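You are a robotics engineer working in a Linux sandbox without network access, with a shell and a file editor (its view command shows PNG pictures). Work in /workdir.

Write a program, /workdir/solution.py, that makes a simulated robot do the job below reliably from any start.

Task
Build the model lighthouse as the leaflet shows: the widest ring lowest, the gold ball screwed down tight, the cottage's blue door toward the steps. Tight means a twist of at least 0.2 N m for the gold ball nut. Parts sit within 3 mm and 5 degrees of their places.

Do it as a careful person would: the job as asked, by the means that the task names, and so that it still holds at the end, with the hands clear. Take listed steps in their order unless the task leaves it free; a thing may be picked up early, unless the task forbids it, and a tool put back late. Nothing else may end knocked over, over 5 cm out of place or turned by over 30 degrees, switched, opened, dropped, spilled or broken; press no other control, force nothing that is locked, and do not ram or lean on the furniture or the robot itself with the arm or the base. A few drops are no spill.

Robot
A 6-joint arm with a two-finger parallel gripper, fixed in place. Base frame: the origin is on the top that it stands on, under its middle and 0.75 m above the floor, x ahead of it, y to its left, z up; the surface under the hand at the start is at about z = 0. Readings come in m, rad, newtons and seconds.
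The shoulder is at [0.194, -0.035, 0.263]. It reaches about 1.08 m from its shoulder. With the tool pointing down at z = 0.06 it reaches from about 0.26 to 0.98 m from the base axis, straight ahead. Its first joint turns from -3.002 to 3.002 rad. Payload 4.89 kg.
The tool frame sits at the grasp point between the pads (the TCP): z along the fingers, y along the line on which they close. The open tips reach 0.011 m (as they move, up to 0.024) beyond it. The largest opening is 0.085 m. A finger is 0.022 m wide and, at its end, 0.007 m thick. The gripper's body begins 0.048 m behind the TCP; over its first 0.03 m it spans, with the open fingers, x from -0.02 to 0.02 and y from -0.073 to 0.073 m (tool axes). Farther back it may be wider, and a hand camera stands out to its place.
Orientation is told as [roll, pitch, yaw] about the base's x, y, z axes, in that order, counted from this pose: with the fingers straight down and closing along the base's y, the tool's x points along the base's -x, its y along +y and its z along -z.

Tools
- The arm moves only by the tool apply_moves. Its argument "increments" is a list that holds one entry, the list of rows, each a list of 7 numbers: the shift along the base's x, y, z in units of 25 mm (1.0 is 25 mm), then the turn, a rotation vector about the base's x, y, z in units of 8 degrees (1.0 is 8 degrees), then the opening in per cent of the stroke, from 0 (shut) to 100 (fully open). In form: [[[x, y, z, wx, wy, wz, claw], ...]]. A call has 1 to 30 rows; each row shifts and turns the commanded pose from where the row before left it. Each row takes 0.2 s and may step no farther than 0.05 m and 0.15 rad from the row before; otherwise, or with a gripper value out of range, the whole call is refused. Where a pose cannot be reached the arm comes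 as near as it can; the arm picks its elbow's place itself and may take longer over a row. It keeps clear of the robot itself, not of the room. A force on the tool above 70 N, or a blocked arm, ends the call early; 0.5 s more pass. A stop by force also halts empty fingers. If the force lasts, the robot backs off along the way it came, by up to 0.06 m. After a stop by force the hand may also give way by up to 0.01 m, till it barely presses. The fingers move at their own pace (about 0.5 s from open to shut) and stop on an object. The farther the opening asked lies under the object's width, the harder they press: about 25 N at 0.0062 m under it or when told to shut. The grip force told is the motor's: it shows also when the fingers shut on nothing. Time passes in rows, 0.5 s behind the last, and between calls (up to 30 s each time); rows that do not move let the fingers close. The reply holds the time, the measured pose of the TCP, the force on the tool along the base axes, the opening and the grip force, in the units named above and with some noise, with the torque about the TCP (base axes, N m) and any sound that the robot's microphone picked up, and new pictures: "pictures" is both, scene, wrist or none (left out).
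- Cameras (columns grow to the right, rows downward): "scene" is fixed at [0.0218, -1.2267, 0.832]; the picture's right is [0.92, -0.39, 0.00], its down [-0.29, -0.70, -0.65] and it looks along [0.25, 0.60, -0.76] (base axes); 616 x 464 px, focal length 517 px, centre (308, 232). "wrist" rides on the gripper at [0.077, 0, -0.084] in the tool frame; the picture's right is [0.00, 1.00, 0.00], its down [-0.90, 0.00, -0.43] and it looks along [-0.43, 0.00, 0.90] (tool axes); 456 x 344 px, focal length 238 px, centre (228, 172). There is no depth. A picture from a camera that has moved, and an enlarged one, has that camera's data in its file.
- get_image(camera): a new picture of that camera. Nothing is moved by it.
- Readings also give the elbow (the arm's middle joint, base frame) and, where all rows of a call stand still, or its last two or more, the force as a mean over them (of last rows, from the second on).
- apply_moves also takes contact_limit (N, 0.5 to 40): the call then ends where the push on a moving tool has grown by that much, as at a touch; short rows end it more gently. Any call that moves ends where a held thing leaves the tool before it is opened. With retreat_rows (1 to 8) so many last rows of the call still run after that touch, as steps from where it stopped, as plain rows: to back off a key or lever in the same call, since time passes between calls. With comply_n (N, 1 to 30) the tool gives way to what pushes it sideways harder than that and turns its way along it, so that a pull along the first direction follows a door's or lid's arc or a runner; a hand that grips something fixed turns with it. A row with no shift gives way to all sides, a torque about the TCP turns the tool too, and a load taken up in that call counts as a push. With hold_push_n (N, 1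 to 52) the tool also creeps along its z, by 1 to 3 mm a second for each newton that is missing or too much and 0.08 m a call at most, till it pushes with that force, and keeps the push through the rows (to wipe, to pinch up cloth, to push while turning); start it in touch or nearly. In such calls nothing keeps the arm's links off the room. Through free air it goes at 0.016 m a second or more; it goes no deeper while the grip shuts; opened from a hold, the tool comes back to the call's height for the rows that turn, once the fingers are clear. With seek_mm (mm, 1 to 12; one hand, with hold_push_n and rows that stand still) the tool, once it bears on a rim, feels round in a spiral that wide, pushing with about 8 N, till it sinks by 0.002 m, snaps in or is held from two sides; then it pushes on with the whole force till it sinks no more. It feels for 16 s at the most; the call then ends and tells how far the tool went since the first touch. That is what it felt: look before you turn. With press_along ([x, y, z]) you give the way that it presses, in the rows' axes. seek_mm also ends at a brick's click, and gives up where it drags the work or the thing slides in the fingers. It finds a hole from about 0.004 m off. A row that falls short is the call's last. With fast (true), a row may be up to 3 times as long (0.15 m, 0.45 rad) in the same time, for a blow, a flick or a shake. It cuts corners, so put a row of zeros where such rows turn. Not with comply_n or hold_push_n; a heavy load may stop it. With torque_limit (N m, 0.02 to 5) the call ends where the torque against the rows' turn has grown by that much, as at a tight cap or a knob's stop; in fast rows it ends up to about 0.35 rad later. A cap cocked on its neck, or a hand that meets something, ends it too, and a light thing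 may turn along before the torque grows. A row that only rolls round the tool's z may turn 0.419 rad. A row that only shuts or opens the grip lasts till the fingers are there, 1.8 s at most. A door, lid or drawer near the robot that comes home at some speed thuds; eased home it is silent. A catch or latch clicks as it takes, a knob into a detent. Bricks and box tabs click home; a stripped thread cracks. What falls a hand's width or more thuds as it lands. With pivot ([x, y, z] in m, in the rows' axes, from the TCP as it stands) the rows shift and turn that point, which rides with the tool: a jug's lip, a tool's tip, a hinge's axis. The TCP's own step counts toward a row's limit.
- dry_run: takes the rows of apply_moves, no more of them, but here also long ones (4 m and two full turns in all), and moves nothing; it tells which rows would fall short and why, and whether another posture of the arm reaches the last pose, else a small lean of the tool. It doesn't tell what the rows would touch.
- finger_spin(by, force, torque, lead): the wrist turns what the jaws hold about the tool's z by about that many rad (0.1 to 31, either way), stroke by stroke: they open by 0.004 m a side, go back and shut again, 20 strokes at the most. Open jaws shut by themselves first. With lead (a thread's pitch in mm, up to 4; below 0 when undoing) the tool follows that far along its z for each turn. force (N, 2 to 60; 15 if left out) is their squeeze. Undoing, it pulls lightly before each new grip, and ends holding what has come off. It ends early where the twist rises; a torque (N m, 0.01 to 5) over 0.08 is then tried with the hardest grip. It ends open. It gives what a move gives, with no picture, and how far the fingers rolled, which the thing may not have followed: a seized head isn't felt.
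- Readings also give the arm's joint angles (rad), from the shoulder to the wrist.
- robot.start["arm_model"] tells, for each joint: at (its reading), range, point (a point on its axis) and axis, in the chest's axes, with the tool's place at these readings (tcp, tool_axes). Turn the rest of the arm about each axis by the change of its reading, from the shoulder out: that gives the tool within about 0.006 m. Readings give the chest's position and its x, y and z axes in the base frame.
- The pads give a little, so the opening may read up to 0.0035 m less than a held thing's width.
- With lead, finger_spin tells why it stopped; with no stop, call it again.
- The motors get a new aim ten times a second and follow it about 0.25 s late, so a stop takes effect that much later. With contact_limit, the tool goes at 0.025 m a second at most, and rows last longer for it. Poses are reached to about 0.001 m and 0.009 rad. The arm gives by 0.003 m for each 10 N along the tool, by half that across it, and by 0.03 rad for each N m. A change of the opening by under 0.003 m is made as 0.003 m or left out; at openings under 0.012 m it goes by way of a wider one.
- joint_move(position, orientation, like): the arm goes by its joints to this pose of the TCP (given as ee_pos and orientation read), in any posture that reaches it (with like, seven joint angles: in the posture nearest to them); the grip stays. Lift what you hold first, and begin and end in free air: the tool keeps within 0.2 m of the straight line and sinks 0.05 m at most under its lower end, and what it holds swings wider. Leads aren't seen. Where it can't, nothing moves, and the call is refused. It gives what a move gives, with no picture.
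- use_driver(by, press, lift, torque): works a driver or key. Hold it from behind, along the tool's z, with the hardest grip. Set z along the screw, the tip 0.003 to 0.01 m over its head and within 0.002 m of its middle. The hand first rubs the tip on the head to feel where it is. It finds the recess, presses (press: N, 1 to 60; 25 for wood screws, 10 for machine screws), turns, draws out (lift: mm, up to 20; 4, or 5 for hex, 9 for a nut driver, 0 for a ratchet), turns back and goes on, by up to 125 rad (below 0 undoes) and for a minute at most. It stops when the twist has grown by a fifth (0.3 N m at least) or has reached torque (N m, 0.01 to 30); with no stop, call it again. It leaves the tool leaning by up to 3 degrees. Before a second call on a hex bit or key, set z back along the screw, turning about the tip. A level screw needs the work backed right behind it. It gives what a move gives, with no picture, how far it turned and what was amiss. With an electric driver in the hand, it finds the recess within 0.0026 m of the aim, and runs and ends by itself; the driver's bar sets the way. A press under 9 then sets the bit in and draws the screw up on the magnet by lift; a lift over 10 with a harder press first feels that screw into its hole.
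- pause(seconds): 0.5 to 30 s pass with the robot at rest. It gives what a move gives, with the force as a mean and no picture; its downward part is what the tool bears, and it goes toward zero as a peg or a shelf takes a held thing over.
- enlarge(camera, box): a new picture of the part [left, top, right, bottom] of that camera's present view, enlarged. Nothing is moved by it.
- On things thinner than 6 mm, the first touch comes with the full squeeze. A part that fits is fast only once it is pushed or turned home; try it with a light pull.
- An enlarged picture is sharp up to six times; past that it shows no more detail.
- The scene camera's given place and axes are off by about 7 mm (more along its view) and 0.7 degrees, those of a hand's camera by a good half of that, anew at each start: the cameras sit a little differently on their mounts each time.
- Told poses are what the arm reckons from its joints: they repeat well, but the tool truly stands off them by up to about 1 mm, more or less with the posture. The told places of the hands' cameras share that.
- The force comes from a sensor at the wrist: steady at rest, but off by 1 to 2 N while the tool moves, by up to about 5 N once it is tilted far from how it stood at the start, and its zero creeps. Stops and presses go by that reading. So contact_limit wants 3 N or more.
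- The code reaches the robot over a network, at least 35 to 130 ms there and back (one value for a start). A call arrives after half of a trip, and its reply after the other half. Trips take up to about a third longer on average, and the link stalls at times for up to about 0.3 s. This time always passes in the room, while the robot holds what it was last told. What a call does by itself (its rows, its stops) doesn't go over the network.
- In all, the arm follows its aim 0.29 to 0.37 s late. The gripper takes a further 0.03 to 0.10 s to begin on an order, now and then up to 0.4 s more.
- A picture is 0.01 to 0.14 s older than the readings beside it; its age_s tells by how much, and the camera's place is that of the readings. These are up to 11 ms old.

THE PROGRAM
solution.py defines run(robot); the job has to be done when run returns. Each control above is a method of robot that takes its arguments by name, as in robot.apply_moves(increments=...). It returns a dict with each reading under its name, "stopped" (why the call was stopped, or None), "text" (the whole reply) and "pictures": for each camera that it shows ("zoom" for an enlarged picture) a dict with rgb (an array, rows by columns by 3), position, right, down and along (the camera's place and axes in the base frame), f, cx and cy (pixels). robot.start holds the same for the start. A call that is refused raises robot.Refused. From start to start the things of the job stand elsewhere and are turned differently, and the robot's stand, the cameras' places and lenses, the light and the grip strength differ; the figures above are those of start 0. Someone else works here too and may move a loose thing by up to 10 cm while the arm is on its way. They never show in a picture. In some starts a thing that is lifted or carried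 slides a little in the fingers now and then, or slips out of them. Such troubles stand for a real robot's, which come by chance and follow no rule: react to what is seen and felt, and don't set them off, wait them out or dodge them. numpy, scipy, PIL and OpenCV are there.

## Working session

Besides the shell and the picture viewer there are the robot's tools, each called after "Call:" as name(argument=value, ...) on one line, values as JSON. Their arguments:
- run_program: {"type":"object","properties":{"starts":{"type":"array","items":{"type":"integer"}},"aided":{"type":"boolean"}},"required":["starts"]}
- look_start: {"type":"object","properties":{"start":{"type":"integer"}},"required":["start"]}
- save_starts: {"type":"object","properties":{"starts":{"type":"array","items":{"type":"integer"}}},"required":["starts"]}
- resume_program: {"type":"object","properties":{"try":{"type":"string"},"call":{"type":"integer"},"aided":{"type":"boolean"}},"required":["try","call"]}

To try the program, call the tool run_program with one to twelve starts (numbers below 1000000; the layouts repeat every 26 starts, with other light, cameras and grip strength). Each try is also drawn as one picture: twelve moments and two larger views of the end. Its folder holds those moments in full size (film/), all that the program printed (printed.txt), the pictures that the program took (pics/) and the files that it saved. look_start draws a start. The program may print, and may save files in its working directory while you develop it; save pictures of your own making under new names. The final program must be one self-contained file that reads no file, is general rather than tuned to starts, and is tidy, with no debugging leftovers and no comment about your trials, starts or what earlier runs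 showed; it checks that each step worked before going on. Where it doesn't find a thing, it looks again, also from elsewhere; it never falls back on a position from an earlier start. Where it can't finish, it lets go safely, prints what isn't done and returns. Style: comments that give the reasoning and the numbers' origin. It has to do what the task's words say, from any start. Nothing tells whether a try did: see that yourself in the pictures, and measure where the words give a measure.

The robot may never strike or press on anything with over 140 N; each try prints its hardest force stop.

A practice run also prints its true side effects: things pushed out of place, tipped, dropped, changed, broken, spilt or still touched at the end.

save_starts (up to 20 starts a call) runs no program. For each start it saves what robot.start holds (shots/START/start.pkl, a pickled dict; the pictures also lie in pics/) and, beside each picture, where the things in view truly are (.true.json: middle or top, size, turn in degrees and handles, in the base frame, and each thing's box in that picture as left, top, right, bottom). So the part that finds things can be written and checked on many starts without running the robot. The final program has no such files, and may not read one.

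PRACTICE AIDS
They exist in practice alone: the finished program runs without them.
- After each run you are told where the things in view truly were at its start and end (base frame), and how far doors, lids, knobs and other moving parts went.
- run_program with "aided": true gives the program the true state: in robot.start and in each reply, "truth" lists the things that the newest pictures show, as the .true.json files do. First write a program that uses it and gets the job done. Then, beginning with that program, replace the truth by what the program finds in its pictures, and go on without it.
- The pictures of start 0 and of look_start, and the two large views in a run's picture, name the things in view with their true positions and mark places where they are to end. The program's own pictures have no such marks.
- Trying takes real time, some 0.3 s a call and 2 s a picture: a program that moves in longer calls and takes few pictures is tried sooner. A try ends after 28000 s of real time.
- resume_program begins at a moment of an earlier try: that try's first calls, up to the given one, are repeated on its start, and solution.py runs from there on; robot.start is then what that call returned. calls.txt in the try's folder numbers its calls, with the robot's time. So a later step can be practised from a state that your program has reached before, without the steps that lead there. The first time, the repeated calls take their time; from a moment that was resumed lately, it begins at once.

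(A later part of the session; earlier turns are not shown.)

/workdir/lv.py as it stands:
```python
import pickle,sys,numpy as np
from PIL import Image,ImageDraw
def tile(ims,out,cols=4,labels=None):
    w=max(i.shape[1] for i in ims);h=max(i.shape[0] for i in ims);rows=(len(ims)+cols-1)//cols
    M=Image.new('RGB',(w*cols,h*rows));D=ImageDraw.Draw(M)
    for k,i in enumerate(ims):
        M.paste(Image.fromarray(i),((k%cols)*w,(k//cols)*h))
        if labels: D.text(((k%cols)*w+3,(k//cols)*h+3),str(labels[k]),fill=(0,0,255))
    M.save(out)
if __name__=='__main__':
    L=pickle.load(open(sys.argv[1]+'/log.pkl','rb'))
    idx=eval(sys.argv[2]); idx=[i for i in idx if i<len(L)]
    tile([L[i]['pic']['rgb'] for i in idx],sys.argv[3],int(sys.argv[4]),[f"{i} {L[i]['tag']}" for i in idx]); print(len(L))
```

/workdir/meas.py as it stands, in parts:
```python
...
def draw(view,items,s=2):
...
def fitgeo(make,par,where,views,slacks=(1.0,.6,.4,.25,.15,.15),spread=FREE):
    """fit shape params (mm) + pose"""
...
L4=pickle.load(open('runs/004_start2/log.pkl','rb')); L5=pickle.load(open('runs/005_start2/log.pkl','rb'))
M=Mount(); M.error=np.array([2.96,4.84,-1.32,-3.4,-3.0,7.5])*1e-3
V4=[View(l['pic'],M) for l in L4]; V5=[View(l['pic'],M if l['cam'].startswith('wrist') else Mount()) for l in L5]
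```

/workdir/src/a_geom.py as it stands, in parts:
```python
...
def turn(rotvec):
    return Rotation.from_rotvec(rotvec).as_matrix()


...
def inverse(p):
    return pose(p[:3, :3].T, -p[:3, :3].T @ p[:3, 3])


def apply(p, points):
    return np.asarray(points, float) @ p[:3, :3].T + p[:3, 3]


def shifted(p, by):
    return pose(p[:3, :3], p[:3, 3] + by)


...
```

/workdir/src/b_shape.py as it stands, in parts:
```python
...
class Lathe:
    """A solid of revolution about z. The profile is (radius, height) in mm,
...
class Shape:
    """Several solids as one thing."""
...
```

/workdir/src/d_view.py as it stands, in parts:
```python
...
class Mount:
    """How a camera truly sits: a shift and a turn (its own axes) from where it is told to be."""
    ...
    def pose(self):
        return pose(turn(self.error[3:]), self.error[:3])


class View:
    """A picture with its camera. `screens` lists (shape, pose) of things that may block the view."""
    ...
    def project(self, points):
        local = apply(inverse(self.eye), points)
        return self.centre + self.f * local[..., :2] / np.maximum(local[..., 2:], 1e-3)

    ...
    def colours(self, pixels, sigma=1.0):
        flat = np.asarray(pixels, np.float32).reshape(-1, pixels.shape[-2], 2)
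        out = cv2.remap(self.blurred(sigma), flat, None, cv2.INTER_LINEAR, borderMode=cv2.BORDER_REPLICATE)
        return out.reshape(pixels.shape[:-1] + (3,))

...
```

Call:
run_program(starts=[2], aided=true)

```text
start 2: the program ran to its end; ended at 272 s after 144 calls; force stops 0; side effects: none; picture: runs/006_start2/film.png
truly, at the start (base frame, m): grey model rock middle [0.269, -0.598, 0.112], turned 103.0 degrees; widest white tower ring middle [0.423, -0.23, 0.021], turned 71.0 degrees; wide red tower ring middle [0.215, -0.314, 0.021], turned -90.0 degrees; middle white tower ring middle [0.396, -0.338, 0.021], turned -89.0 degrees; narrow red tower ring middle [0.3, -0.226, 0.021], turned -90.0 degrees; narrowest white tower ring middle [0.234, -0.23, 0.021], turned 138.0 degrees; gallery middle [0.3, -0.314, 0.016], turned -90.0 degrees; yellow lens middle [0.231, -0.85, 0.02], turned 5.0 degrees; lantern glass middle [0.21, -0.9, 0.024], turned -90.0 degrees; round red roof middle [0.306, -0.792, 0.019], turned 11.0 degrees; white cottage middle [0.411, -0.833, 0.023], turned 53.0 degrees; cottage roof middle [0.176, -0.833, 0.025], turned 8.0 degrees; gold ball nut middle [0.29, -0.862, 0.02], turned -137.0 degrees; desk fan vanes middle [0.445, 0.06, 0.265], turned to 0.0 degrees (shut 0.0, open 180.0); desk fan plug middle [0.688, -0.12, 0.15], turned -90.0 degrees; desk fan middle [0.485, 0.071, 0.2], turned -75.0 degrees
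truly, at the end (base frame, m): grey model rock middle [0.269, -0.598, 0.112], turned 103.0 degrees; wide red tower ring middle [0.262, -0.645, 0.037], turned -100.0 degrees; middle white tower ring middle [0.396, -0.338, 0.021], turned -89.0 degrees; gallery middle [0.3, -0.314, 0.016], turned -90.0 degrees; yellow lens middle [0.231, -0.85, 0.02], turned 5.0 degrees; lantern glass middle [0.21, -0.9, 0.024], turned -90.0 degrees; round red roof middle [0.306, -0.797, 0.019], turned 15.0 degrees; white cottage middle [0.411, -0.833, 0.023], turned 53.0 degrees; cottage roof middle [0.176, -0.834, 0.025], turned 8.0 degrees; gold ball nut middle [0.29, -0.862, 0.02], turned -156.0 degrees; lighthouse parts board middle [0.3, -0.86, 0.004], turned -90.0 degrees; lighthouse leaflet middle [0.57, -0.785, 0.133], turned -90.0 degrees
truly, parts that move: desk fan vanes turns from 0 (shut) to 180 (open) degrees: 0 at the start, 0 to 0 on the way, 0 at the end; mosquito heater switch turns from -7 (shut) to 7 (open) degrees: -7 at the start, -7 to -7 on the way, -7 at the end
571 25.7 [-0.5, -0.3, -0.2]
[ 0.2 -0.2 -0.1] 0.0571 None
[ 0.1999 -0.6198  0.6804] [-1.559, 0.602, 0.0, 1.48, 4.683, 1.576, -0.01]
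wide red tower ring 0.0541 25.8 [-0.4, 0.3, 1.7]
[-0.1  0.5  0.4] 0.0541 None
[ 0.2    -0.6202  0.6798] [-1.559, 0.6, 0.0, 1.484, 4.681, 1.576, -0.012]
time: 136.2
ee_pos: [0.2619, -0.6447, 0.1996]
orientation: [0.0, -0.005, 0.597]
ft_force: [-0.1, -0.1, -0.3]
wrist_torque: [0.02, -0.02, 0.01]
opening: 0.0536
grip_force: 24.5
joint angles: [-1.468, 0.538, 0.0, 1.527, 2.063, 1.567, -2.065]
elbow: [0.089, -0.216, 0.628]
joints allow a turn about the tool's z of: [5.061, -0.873]
chest position: [0.0, 0.0, 0.263]
chest axes: [[1.0, 0.0, 0.0], [0.0, 1.0, 0.0], [0.0, 0.0, 1.0]]
time: 137.4
ee_pos: [0.2619, -0.6447, 0.1996]
orientation: [0.0, -0.005, 0.597]
ft_force: [-0.3, -0.5, 0.2]
mean force: [-0.27, -0.14, 0.22]
wrist_torque: [0.07, -0.05, 0.01]
opening: 0.0751
grip_force: 0.1
joint angles: [-1.468, 0.538, 0.0, 1.527, 2.063, 1.567, -2.065]
elbow: [0.089, -0.216, 0.628]
joints allow a turn about the tool's z of: [5.061, -0.873]
chest position: [0.0, 0.0, 0.263]
chest axes: [[1.0, 0.0, 0.0], [0.0, 1.0, 0.0], [0.0, 0.0, 1.0]]
heard: thud
time: 138.9
ee_pos: [0.2619, -0.6447, 0.1996]
orientation: [0.0, -0.005, 0.597]
ft_force: [-0.2, 0.2, 0.3]
mean force: [-0.31, -0.11, 0.31]
wrist_torque: [-0.03, -0.04, 0.01]
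opening: 0.0751
grip_force: 0.0
joint angles: [-1.468, 0.538, 0.0, 1.527, 2.063, 1.567, -2.065]
elbow: [0.089, -0.216, 0.628]
chest position: [0.0, 0.0, 0.263]
chest axes: [[1.0, 0.0, 0.0], [0.0, 1.0, 0.0], [0.0, 0.0, 1.0]]
round red roof 0.0292 26.3 [-0.3, 1.6, 17.8]
STOP stopped in row 3: the held thing left the tool; the commanded pose is now the measured one
[-0.1  0.1 -0.7] 0.0 stopped in row 3: the held thing left the tool; the commanded pose is now the measured one
[ 0.2    -0.6209  0.6791] [-1.56, 0.604, 0.0, 1.482, 4.683, 1.574, -0.009]
STOP stopped in row 2: the force on the tool changed by as much as was asked; the commanded pose now lies on the row's line, as far along as the tool got
cottage roof 0.008 26.3 [-0.3, 1.9, 20.0]
[-0.4 -0.2 -0.7] 0.008 None
[ 0.1998 -0.6198  0.6785] [-1.559, 0.606, 0.0, 1.48, 4.688, 1.58, -0.01]
STOP stopped in row 3: the force on the tool changed by as much as was asked; the commanded pose now lies on the row's line, as far along as the tool got
gold ball nut 0.026 25.8 [0.2, 0.0, 0.4]
[ 0.7  0.  -0.6] 0.026 None
[ 0.1995 -0.6193  0.6799] [-1.559, 0.604, 0.0, 1.48, 4.686, 1.58, -0.01]
```

```bash
cd /workdir; python3 lv.py runs/006_start2 "[0,1,2,3,4,5,9,10,11]" v/a.png 3; python3 lv.py runs/006_start2 "range(12,24)" v/b.png 4; head -8 runs/006_start2/printed.txt; python3 -c "
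import pickle
L=pickle.load(open('runs/006_start2/log.pkl','rb'))
for l in L[12:]:
    print(l['tag'],l['p'],[t for t in l['truth'] or [] if t['name']==l['tag']])"
```

```text
23
23
[ 0.2504 -0.7998  0.5003] [-1.473, 0.707, 0.0, 1.484, 3.937, 1.665, -0.016]
[ 0.2499 -0.8003  0.4992] [-1.471, 0.71, 0.0, 1.482, 3.943, 1.674, 0.382]
[ 0.2503 -0.7997  0.5011] [-1.471, 0.707, 0.0, 1.48, 3.939, 1.672, 1.95]
[ 0.2501 -0.8003  0.4991] [-1.473, 0.707, 0.0, 1.484, 3.939, 1.665, 0.386]
[ 0.25   -0.8001  0.5004] [-1.471, 0.707, 0.0, 1.482, 3.937, 1.67, -1.187]
gallery 0.0571 25.7 [-0.5, -0.3, -0.2]
[ 0.2 -0.2 -0.1] 0.0571 None
[ 0.1999 -0.6198  0.6804] [-1.559, 0.602, 0.0, 1.48, 4.683, 1.576, -0.01]
gallery [ 0.3002 -0.3137  0.1159] [{'name': 'gallery', 'centre': [0.3, -0.314, 0.099], 'size': [0.058, 0.058, 0.016], 'yaw': -90.0, 'tilt': 0, 'foot_top_z': [0.091, 0.107]}]
gallery [ 0.1999 -0.6198  0.6804] [{'name': 'gallery', 'centre': [0.2, -0.629, 0.695], 'size': [0.058, 0.058, 0.016], 'yaw': -180.0, 'tilt': 149, 'foot_top_z': [0.673, 0.717]}]
wide red tower ring [ 0.2152 -0.3131  0.1209] [{'name': 'wide red tower ring', 'centre': [0.215, -0.314, 0.109], 'size': [0.055, 0.055, 0.026], 'yaw': -90.0, 'tilt': 0, 'foot_top_z': [0.096, 0.122]}]
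wide red tower ring [ 0.2    -0.6202  0.6798] [{'name': 'wide red tower ring', 'centre': [0.2, -0.627, 0.691], 'size': [0.055, 0.055, 0.026], 'yaw': -147.0, 'tilt': 149, 'foot_top_z': [0.66, 0.723]}]
wide red tower ring [ 0.262  -0.6456  0.2603] [{'name': 'wide red tower ring', 'centre': [0.262, -0.646, 0.247], 'size': [0.055, 0.055, 0.026], 'yaw': -93.0, 'tilt': 0, 'foot_top_z': [0.234, 0.26]}]
round red roof [ 0.3058 -0.7902  0.1077] [{'name': 'round red roof', 'centre': [0.306, -0.792, 0.019], 'size': [0.048, 0.048, 0.021], 'yaw': 15.0, 'tilt': 0, 'foot_top_z': [0.008, 0.029]}]
round red roof [ 0.2    -0.6209  0.6791] [{'name': 'round red roof', 'centre': [0.306, -0.792, 0.019], 'size': [0.048, 0.048, 0.021], 'yaw': 15.0, 'tilt': 0, 'foot_top_z': [0.008, 0.029]}]
cottage roof [ 0.1758 -0.83    0.1124] [{'name': 'cottage roof', 'centre': [0.176, -0.83, 0.084], 'size': [0.058, 0.044, 0.033], 'yaw': 8.0, 'tilt': 0, 'foot_top_z': [0.067, 0.1]}]
cottage roof [ 0.1998 -0.6198  0.6785] [{'name': 'cottage roof', 'centre': [0.2, -0.635, 0.704], 'size': [0.058, 0.044, 0.033], 'yaw': 90.0, 'tilt': 149, 'foot_top_z': [0.675, 0.733]}]
gold ball nut [ 0.2899 -0.8615  0.1198] [{'name': 'gold ball nut', 'centre': [0.29, -0.862, 0.102], 'size': [0.026, 0.026, 0.023], 'yaw': -137.0, 'tilt': 0, 'foot_top_z': [0.09, 0.113]}]
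gold ball nut [ 0.1995 -0.6193  0.6799] [{'name': 'gold ball nut', 'centre': [0.2, -0.629, 0.695], 'size': [0.026, 0.026, 0.023], 'yaw': -134.0, 'tilt': 149, 'foot_top_z': [0.676, 0.715]}]
```

View /workdir/v/a.png

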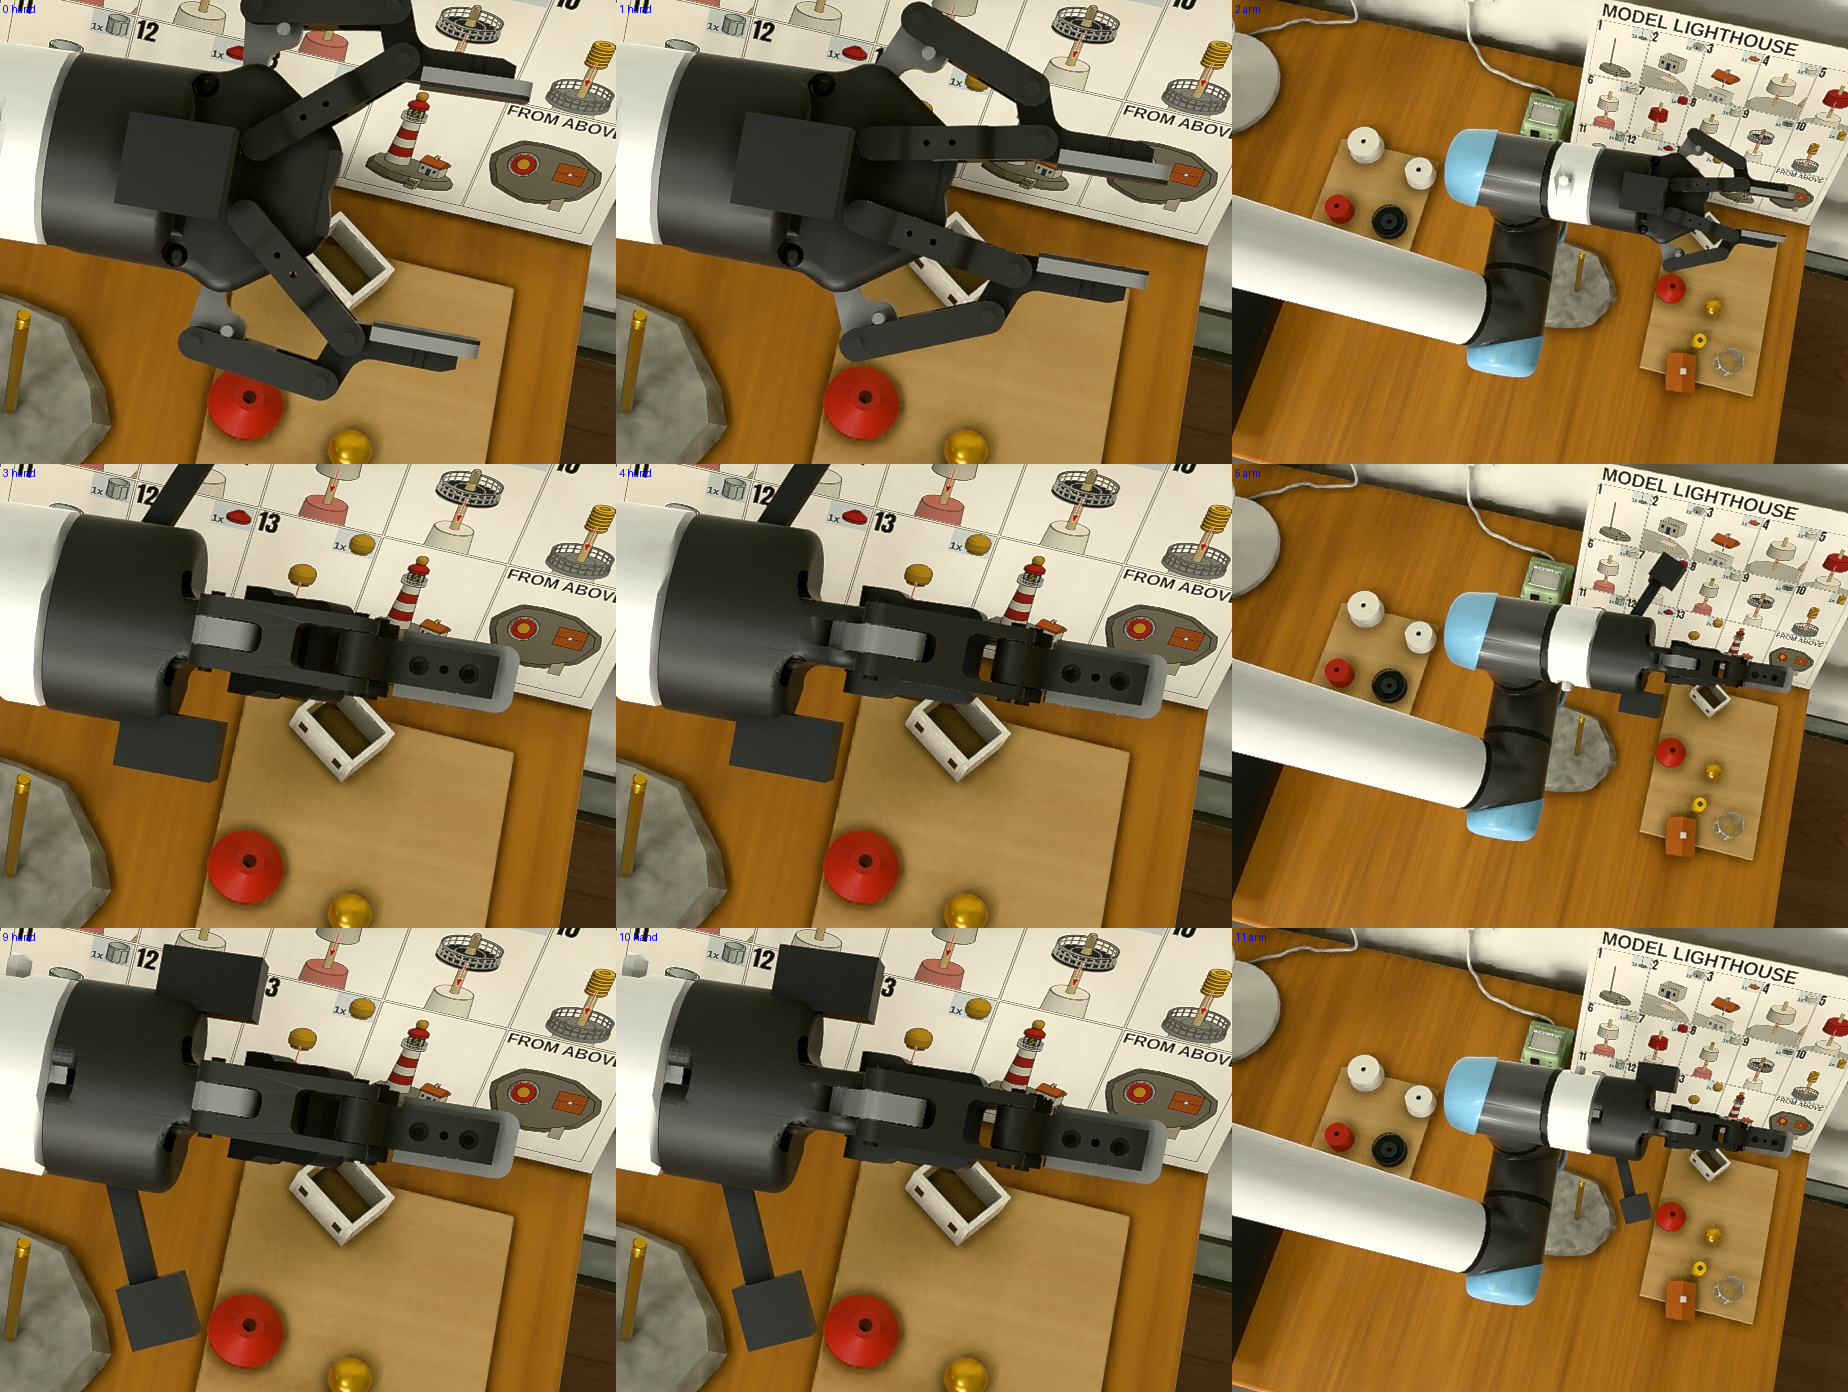

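View /workdir/v/b.png

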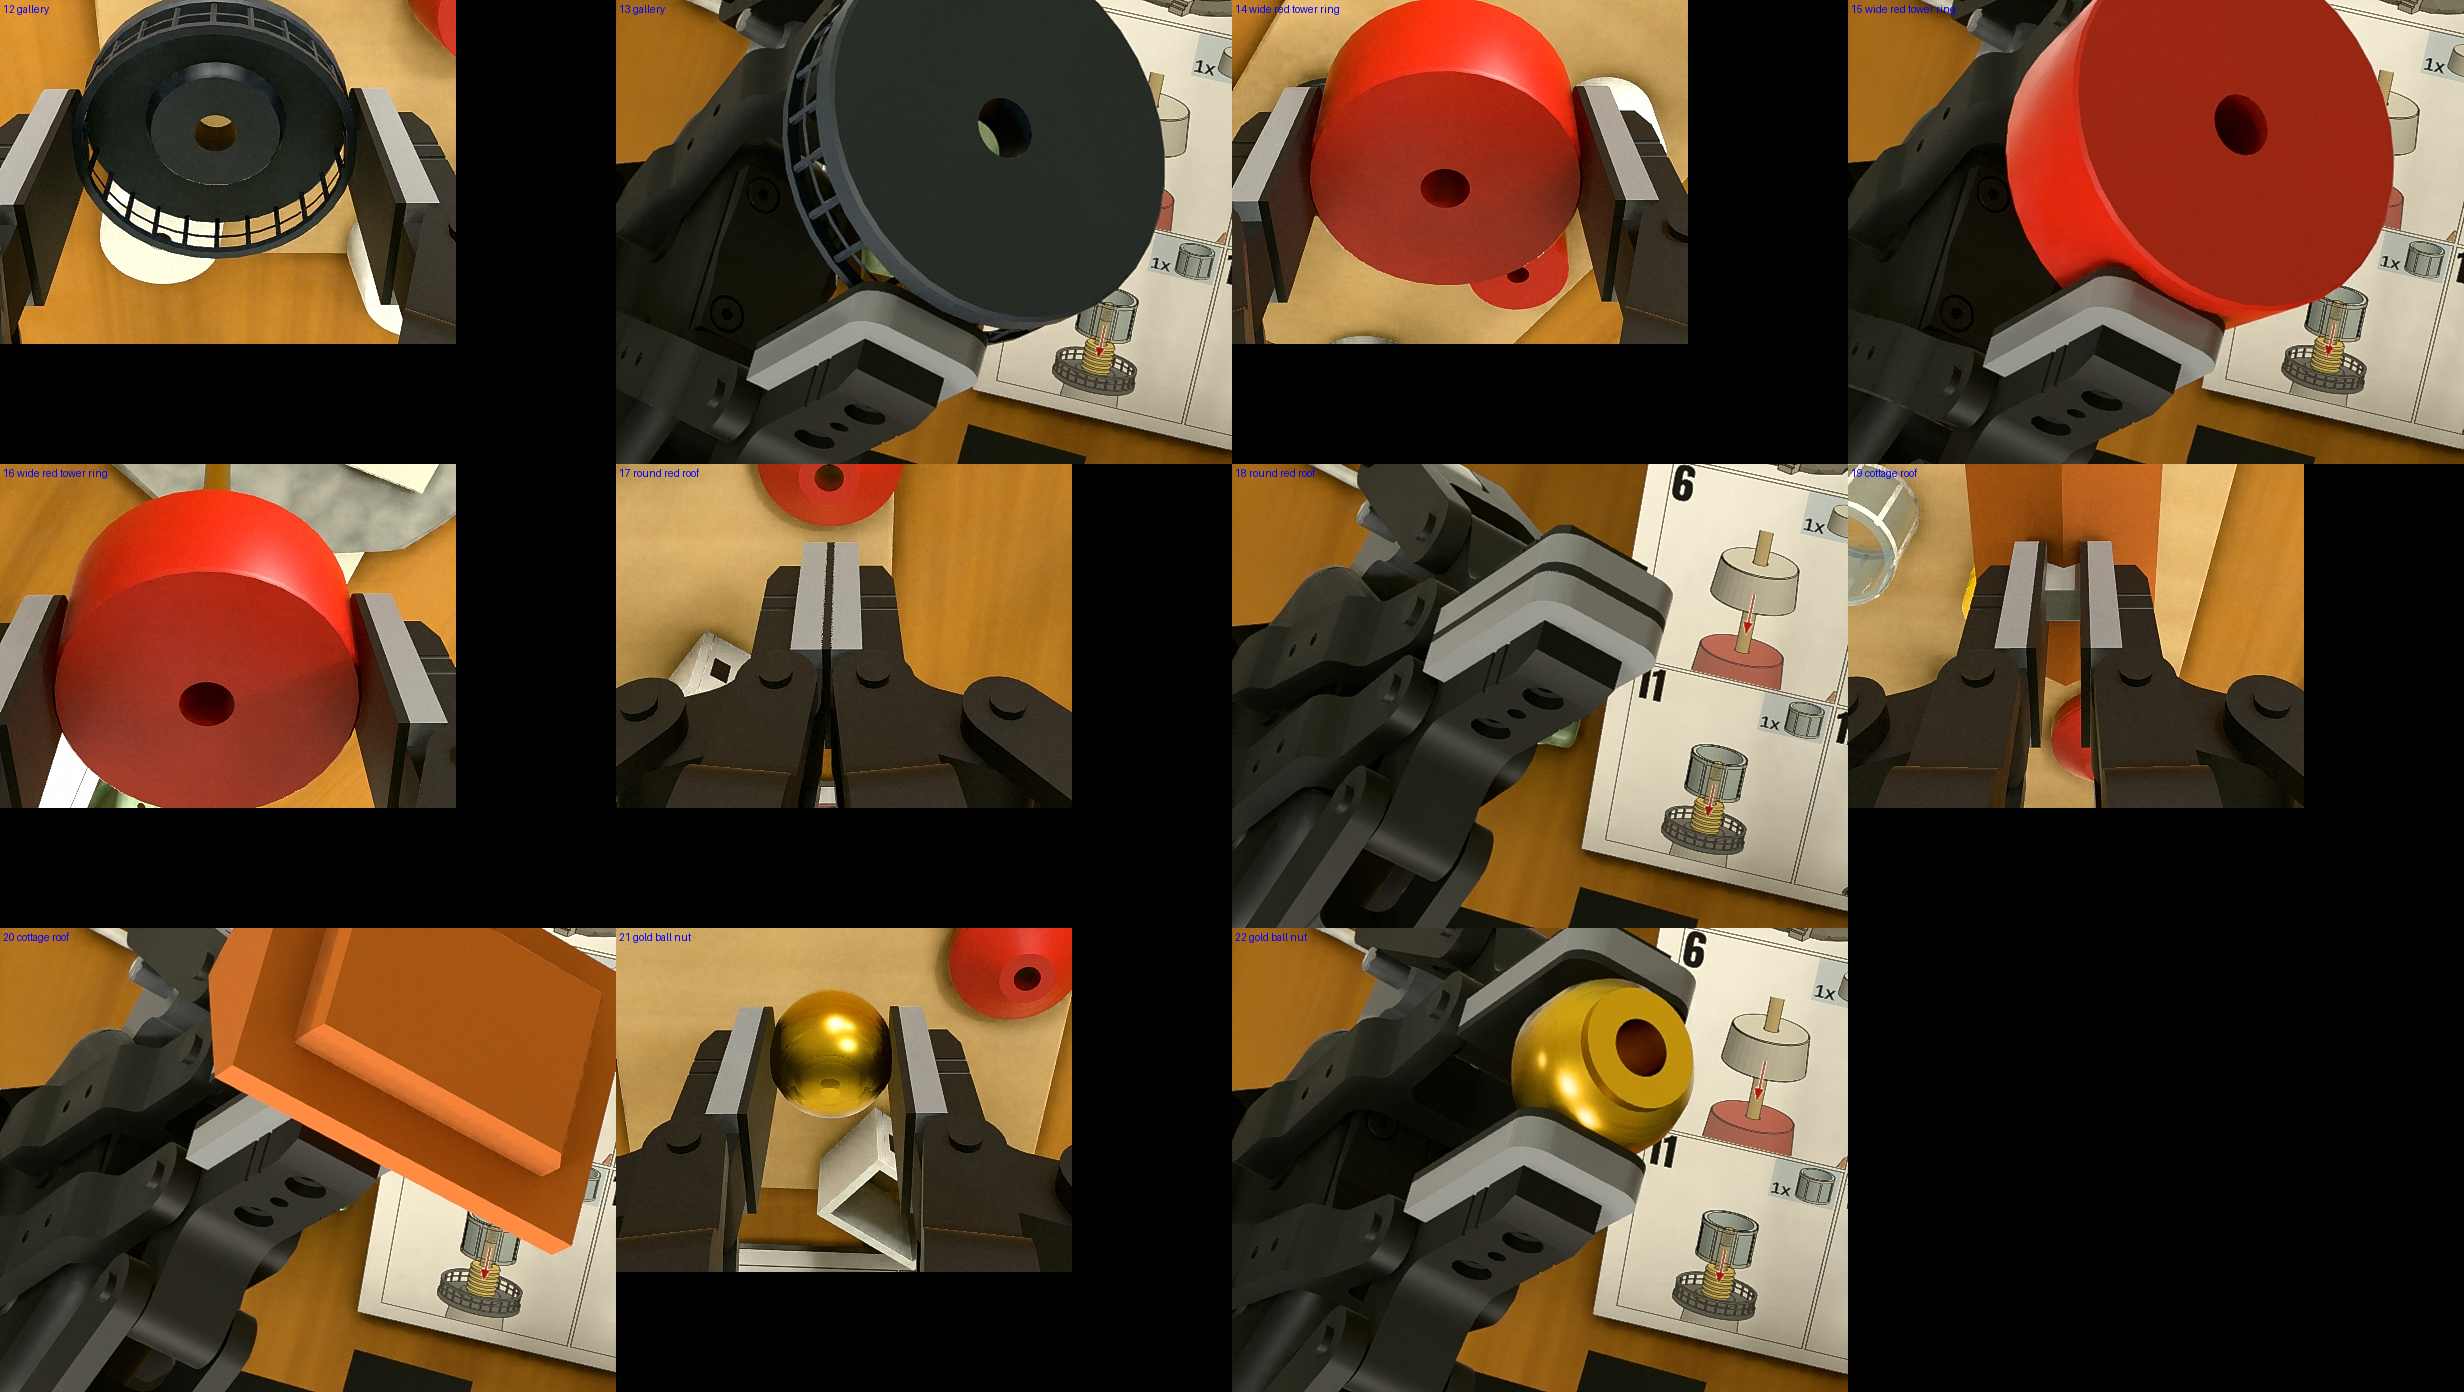

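```bash
cd /workdir; cat > m4.py <<'E'
exec(open('meas.py').read())
L=pickle.load(open('runs/006_start2/log.pkl','rb')); S=Mount()
V=[View(l['pic'],S if l['cam'].startswith('scene') else M) for l in L]
def ortho(i,axis,c,rng=((-0.16,0.04),(-0.10,0.11)),s=4500,off=(0,0,0)):
    T=pose(L[i]['R'],L[i]['p'])
    z=np.arange(*rng[0],1/s); a=np.arange(*rng[1],1/s); Z,A=np.meshgrid(z,a)
    P=np.stack([np.full_like(Z,c),A,Z] if axis==0 else [A,np.full_like(Z,c),Z],-1)
    im=V[i].colours(V[i].project(apply(T,P)+off),0.5); im=(255*(im/255)**0.6).astype(np.uint8).copy()
    for k in np.arange(np.ceil(rng[0][0]*100),rng[0][1]*100):
        x=int((k/100-rng[0][0])*s); cv2.line(im,(x,0),(x,len(a)),(0,255,255) if k else (255,0,0),1); cv2.putText(im,str(int(k*10)),(x+1,12),0,0.35,(0,0,255))
    for k in np.arange(np.ceil(rng[1][0]*100),rng[1][1]*100):
        y=int((k/100-rng[1][0])*s); cv2.line(im,(0,y),(len(z),y),(0,255,255) if k else (255,0,0),1); cv2.putText(im,str(int(k*10)),(1,y-1),0,0.35,(0,0,255))
    return im
# scene camera offset from held parts
ring=Shape(Lathe([(4.5,0),(27,0),(27.75,.8),(25.2,26),(4.5,26)]))
T14=pose(L[14]['R'],L[14]['p']); T15=pose(L[15]['R'],L[15]['p'])
F=fit(ring,pose(None,[0.215,-0.3137,0.096]),[V[14]],2*MM); H=inverse(T14)@F.pose; print(F.score,H[:3,3]*1e3,H[:3,2])
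best=None
for dx in range(-15,16,5):
  for dy in range(-15,16,5):
    F=fit(ring,shifted(T15@H,[dx*MM,dy*MM,0]),[V[15]],4*MM,np.array([.02,.02,.02,.01,.01,.01]))
    if best is None or F.score>best.score: best=F
off=best.pose[:3,3]-(T15@H)[:3,3]; print(best.score,off)
pts=[((528,94),(478,348))]
T=pose(L[0]['R'],L[0]['p'])
tile([ortho(0,0,-0.011,off=off),ortho(1,0,-0.011,off=off),ortho(9,1,0,off=off),ortho(4,1,0,off=off)],'v/a.png',2)
E
python3 m4.py
```

```text
0.2813252073226645 [ 0.79299181  0.05305966 24.53862231] [-0.01205817 -0.00313787 -0.99992237]
0.7849347954455034 [ 0.01109269 -0.00255175  0.00632674]
```

View /workdir/v/a.png

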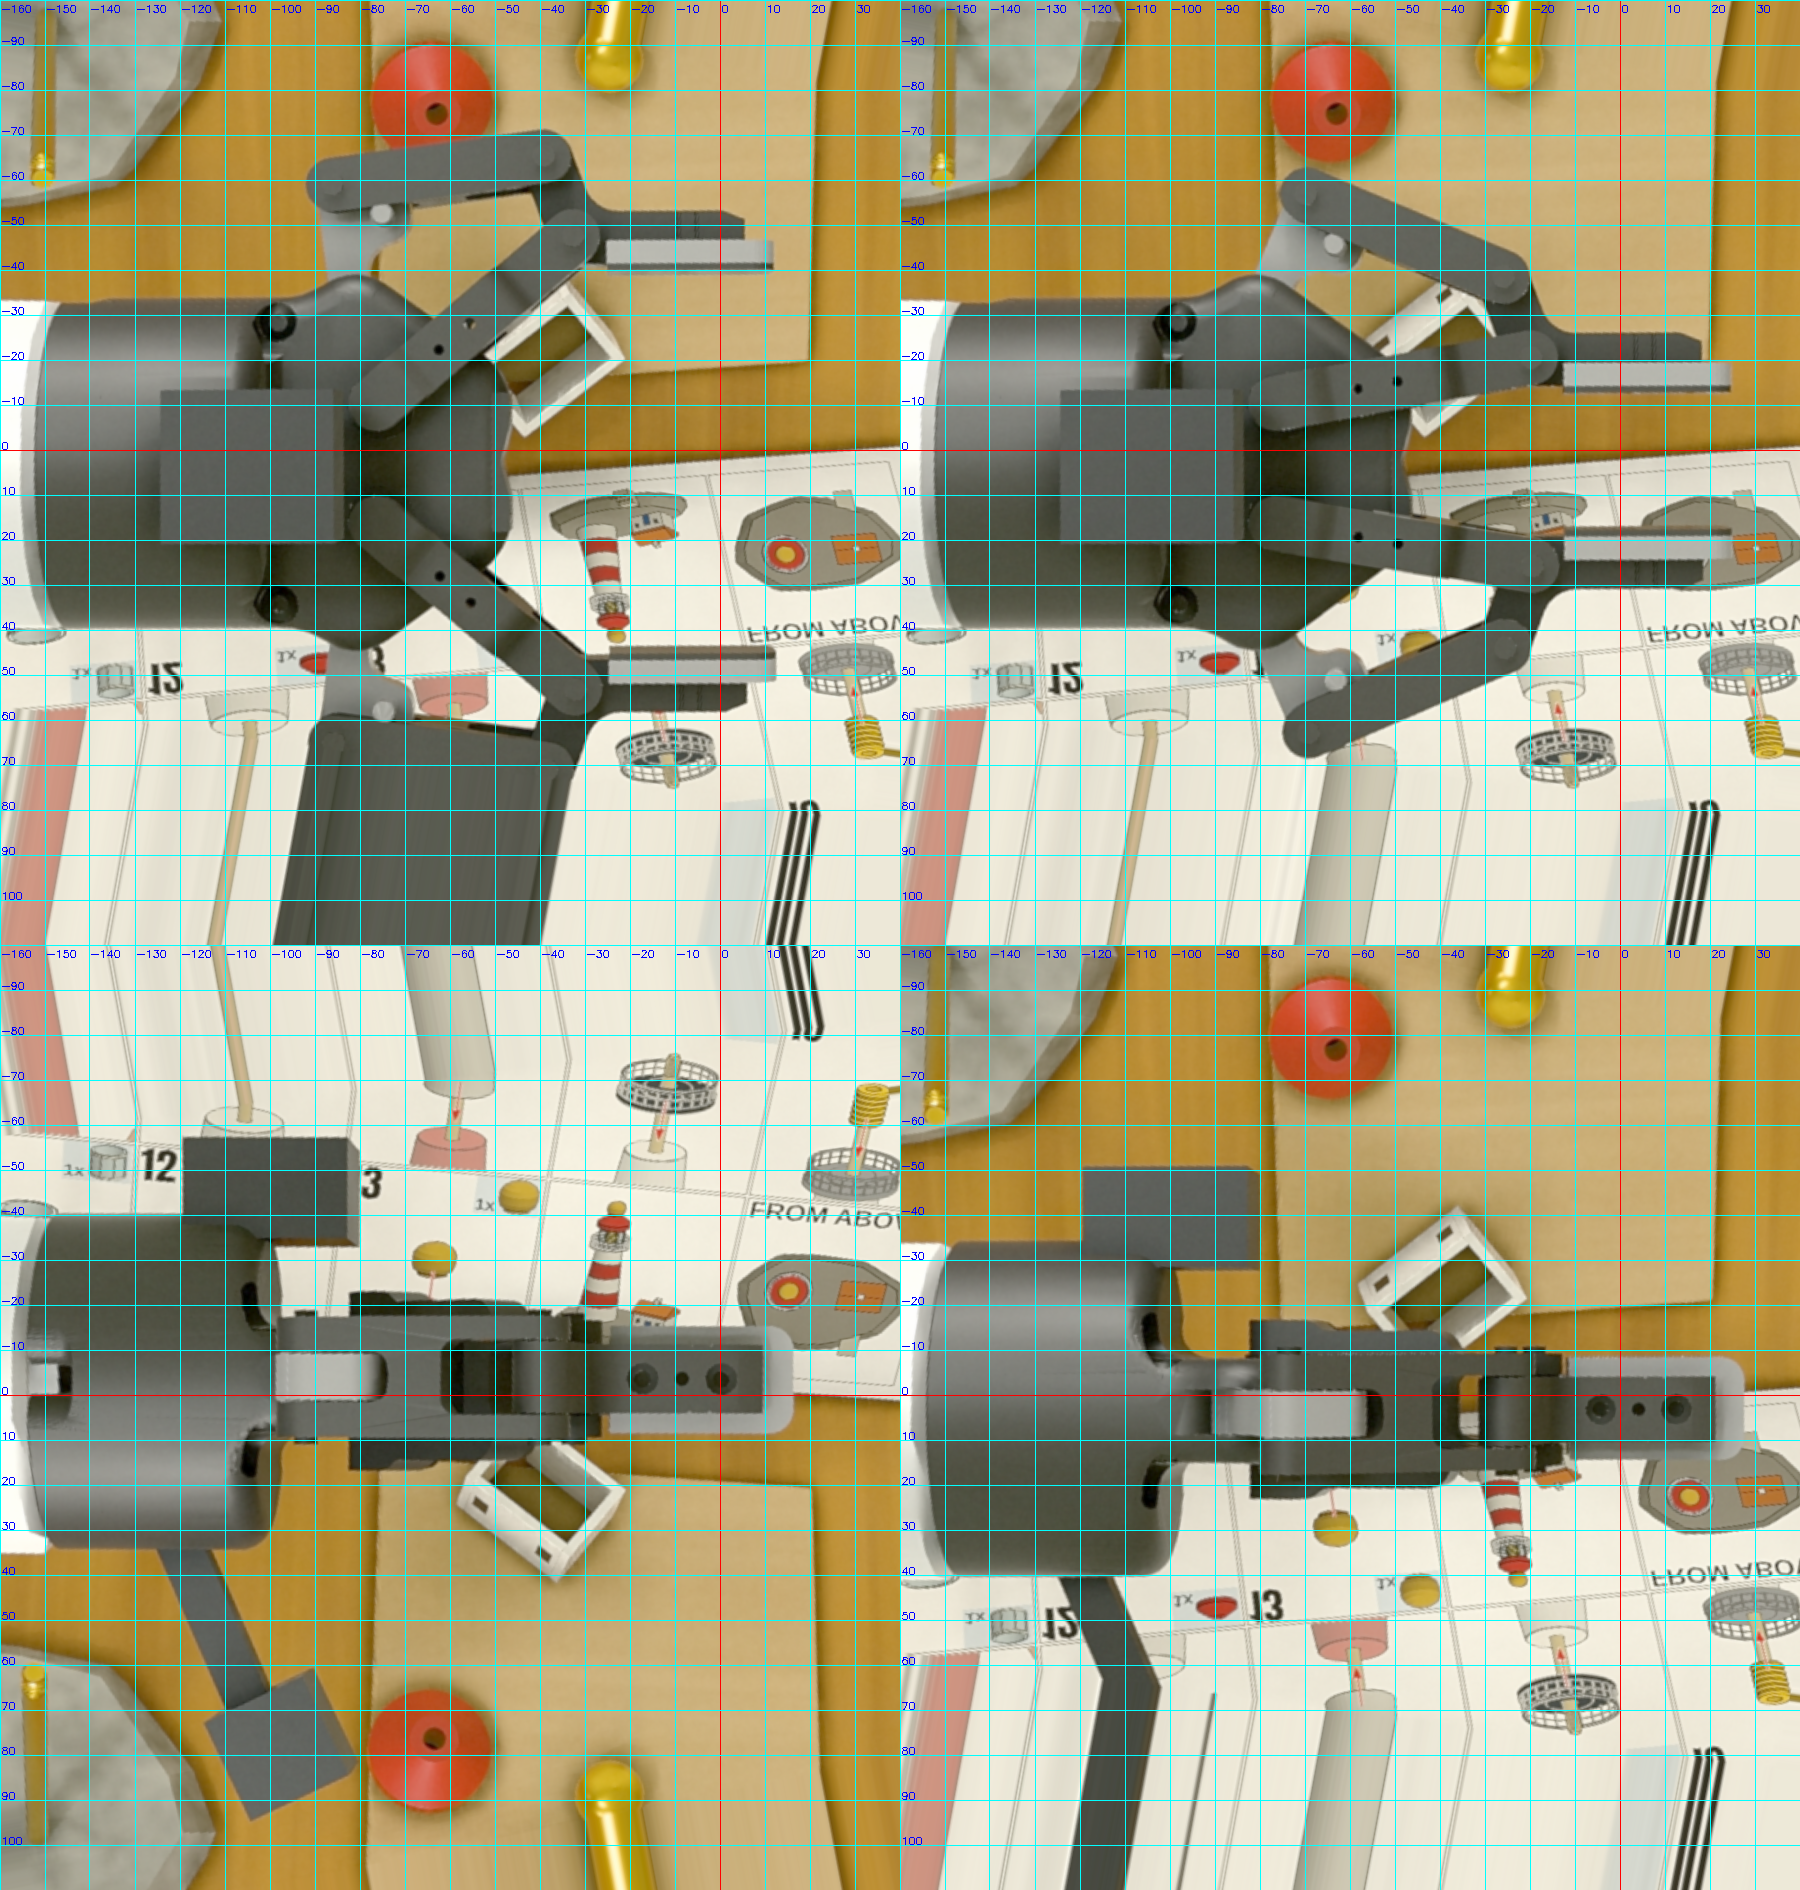

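```bash
cd /workdir; cat > m5.py <<'E'
exec(open('meas.py').read())
M.error=np.array([3.2,4.8,-0.8,-3.4,-4.2,4.3])*1e-3
L=pickle.load(open('runs/006_start2/log.pkl','rb')); S=Mount()
V=[View(l['pic'],S if l['cam'].startswith('scene') else M) for l in L]
T={}
for l in L4+L5:
    for t in l['truth'] or []: T[t['name']]=t
def views(n): return [v for v,l in zip(V4,L4) if l['tag']==n]+[v for v,l in zip(V5,L5) if l['tag']==n]
ims=[]
def go(n,make,par,extra=[],W=None,sp=np.array([.01,.01,.00003,.002,.002,.1]),vs=None):
    t=T[n]; W=pose(turn(UP*t['yaw']*DEG),[*t['centre'][:2],0.0081]) if W is None else W; vs=views(n)+extra if vs is None else vs
    F=fit(make(*par),W,vs,1.5*MM,sp)
    par,F=fitgeo(make,par,F.pose,vs,(.6,.4,.3,.2,.15,.15),sp); print(n,np.round(par,2),round(F.score,2),np.round((F.pose[:3,3]-W[:3,3])*1e3,2),np.round(F.pose[:2,2]/DEG,2),np.round(F.shifts.ravel()*1e3,2))
    ims.extend(draw(v,[(make(*par),shifted(F.pose,s))],1.3) for v,s in zip(vs,F.shifts))
go('gold ball nut',lambda rn,hn,r1,h1,h2,h3,r4,h4,r5,h5,h:Shape(Lathe([(0,12),(4,12),(4,0),(rn,0),(rn,hn),(r1,h1),(13,h2),(13,h3),(r4,h4),(r5,h5),(0,h)],step=1.2*MM,crease=45*DEG)),[8.5,2.5,11,4,8,14,10.5,19,6,22,23],[V5[35],V5[32]])
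go('gallery',lambda r,ri,h,h2,hf,rb,rb2,hb,h0:Shape(Lathe([(4.5,0),(r-1,0),(r,h0),(r,hf),(rb2,hf),(rb,hb),(4.5,hb)]),Lathe([(ri,h2),(r,h2),(r,h),(ri,h)])),[28.5,26.7,15.3,14,4.2,13.6,15.2,8,1],[V[12]][:0])
ring=Shape(Lathe([(4.5,0),(27,0),(27.75,.8),(25.2,26),(4.5,26)]))
F=fit(ring,pose(None,[0.215,-0.3137,0.096]),[V[14]],2*MM); print(F.score); ims.append(draw(V[14],[(ring,F.pose)],1.3))
print({k:v for k,v in L[14]['pic'].items() if k!='rgb'})
tile(ims,'v/a.png',3)
E
python3 m5.py
```

```text
gold ball nut [ 8.97  2.68 11.23  3.54  7.91 14.45 11.28 18.22  7.66 21.14 23.  ] 0.7 [-0.1   0.53  0.09] [ 0.11 -0.14] [-0.41 -0.    0.28 -0.49 -0.51  0.44  0.24  0.11  0.3   0.3   0.38 -0.01
  0.36  0.02 -0.03]
gallery [28.51 26.7  14.92 13.83  4.08 13.65 15.17  7.92  1.7 ] 0.75 [-0.    0.86  0.01] [-0.19  0.16] [ 0.1  -0.13  0.04 -0.1   0.13  0.03]
0.11355242828041238
{'position': array([ 0.1508, -0.3562,  0.2045]), 'right': array([-0.5591,  0.8291,  0.    ]), 'down': array([0.7476, 0.504 , 0.4327]), 'along': array([ 0.3588,  0.2418, -0.9015]), 'f': 588.6, 'cx': 228.0, 'cy': 33.6, 'age_s': 0.082}
```

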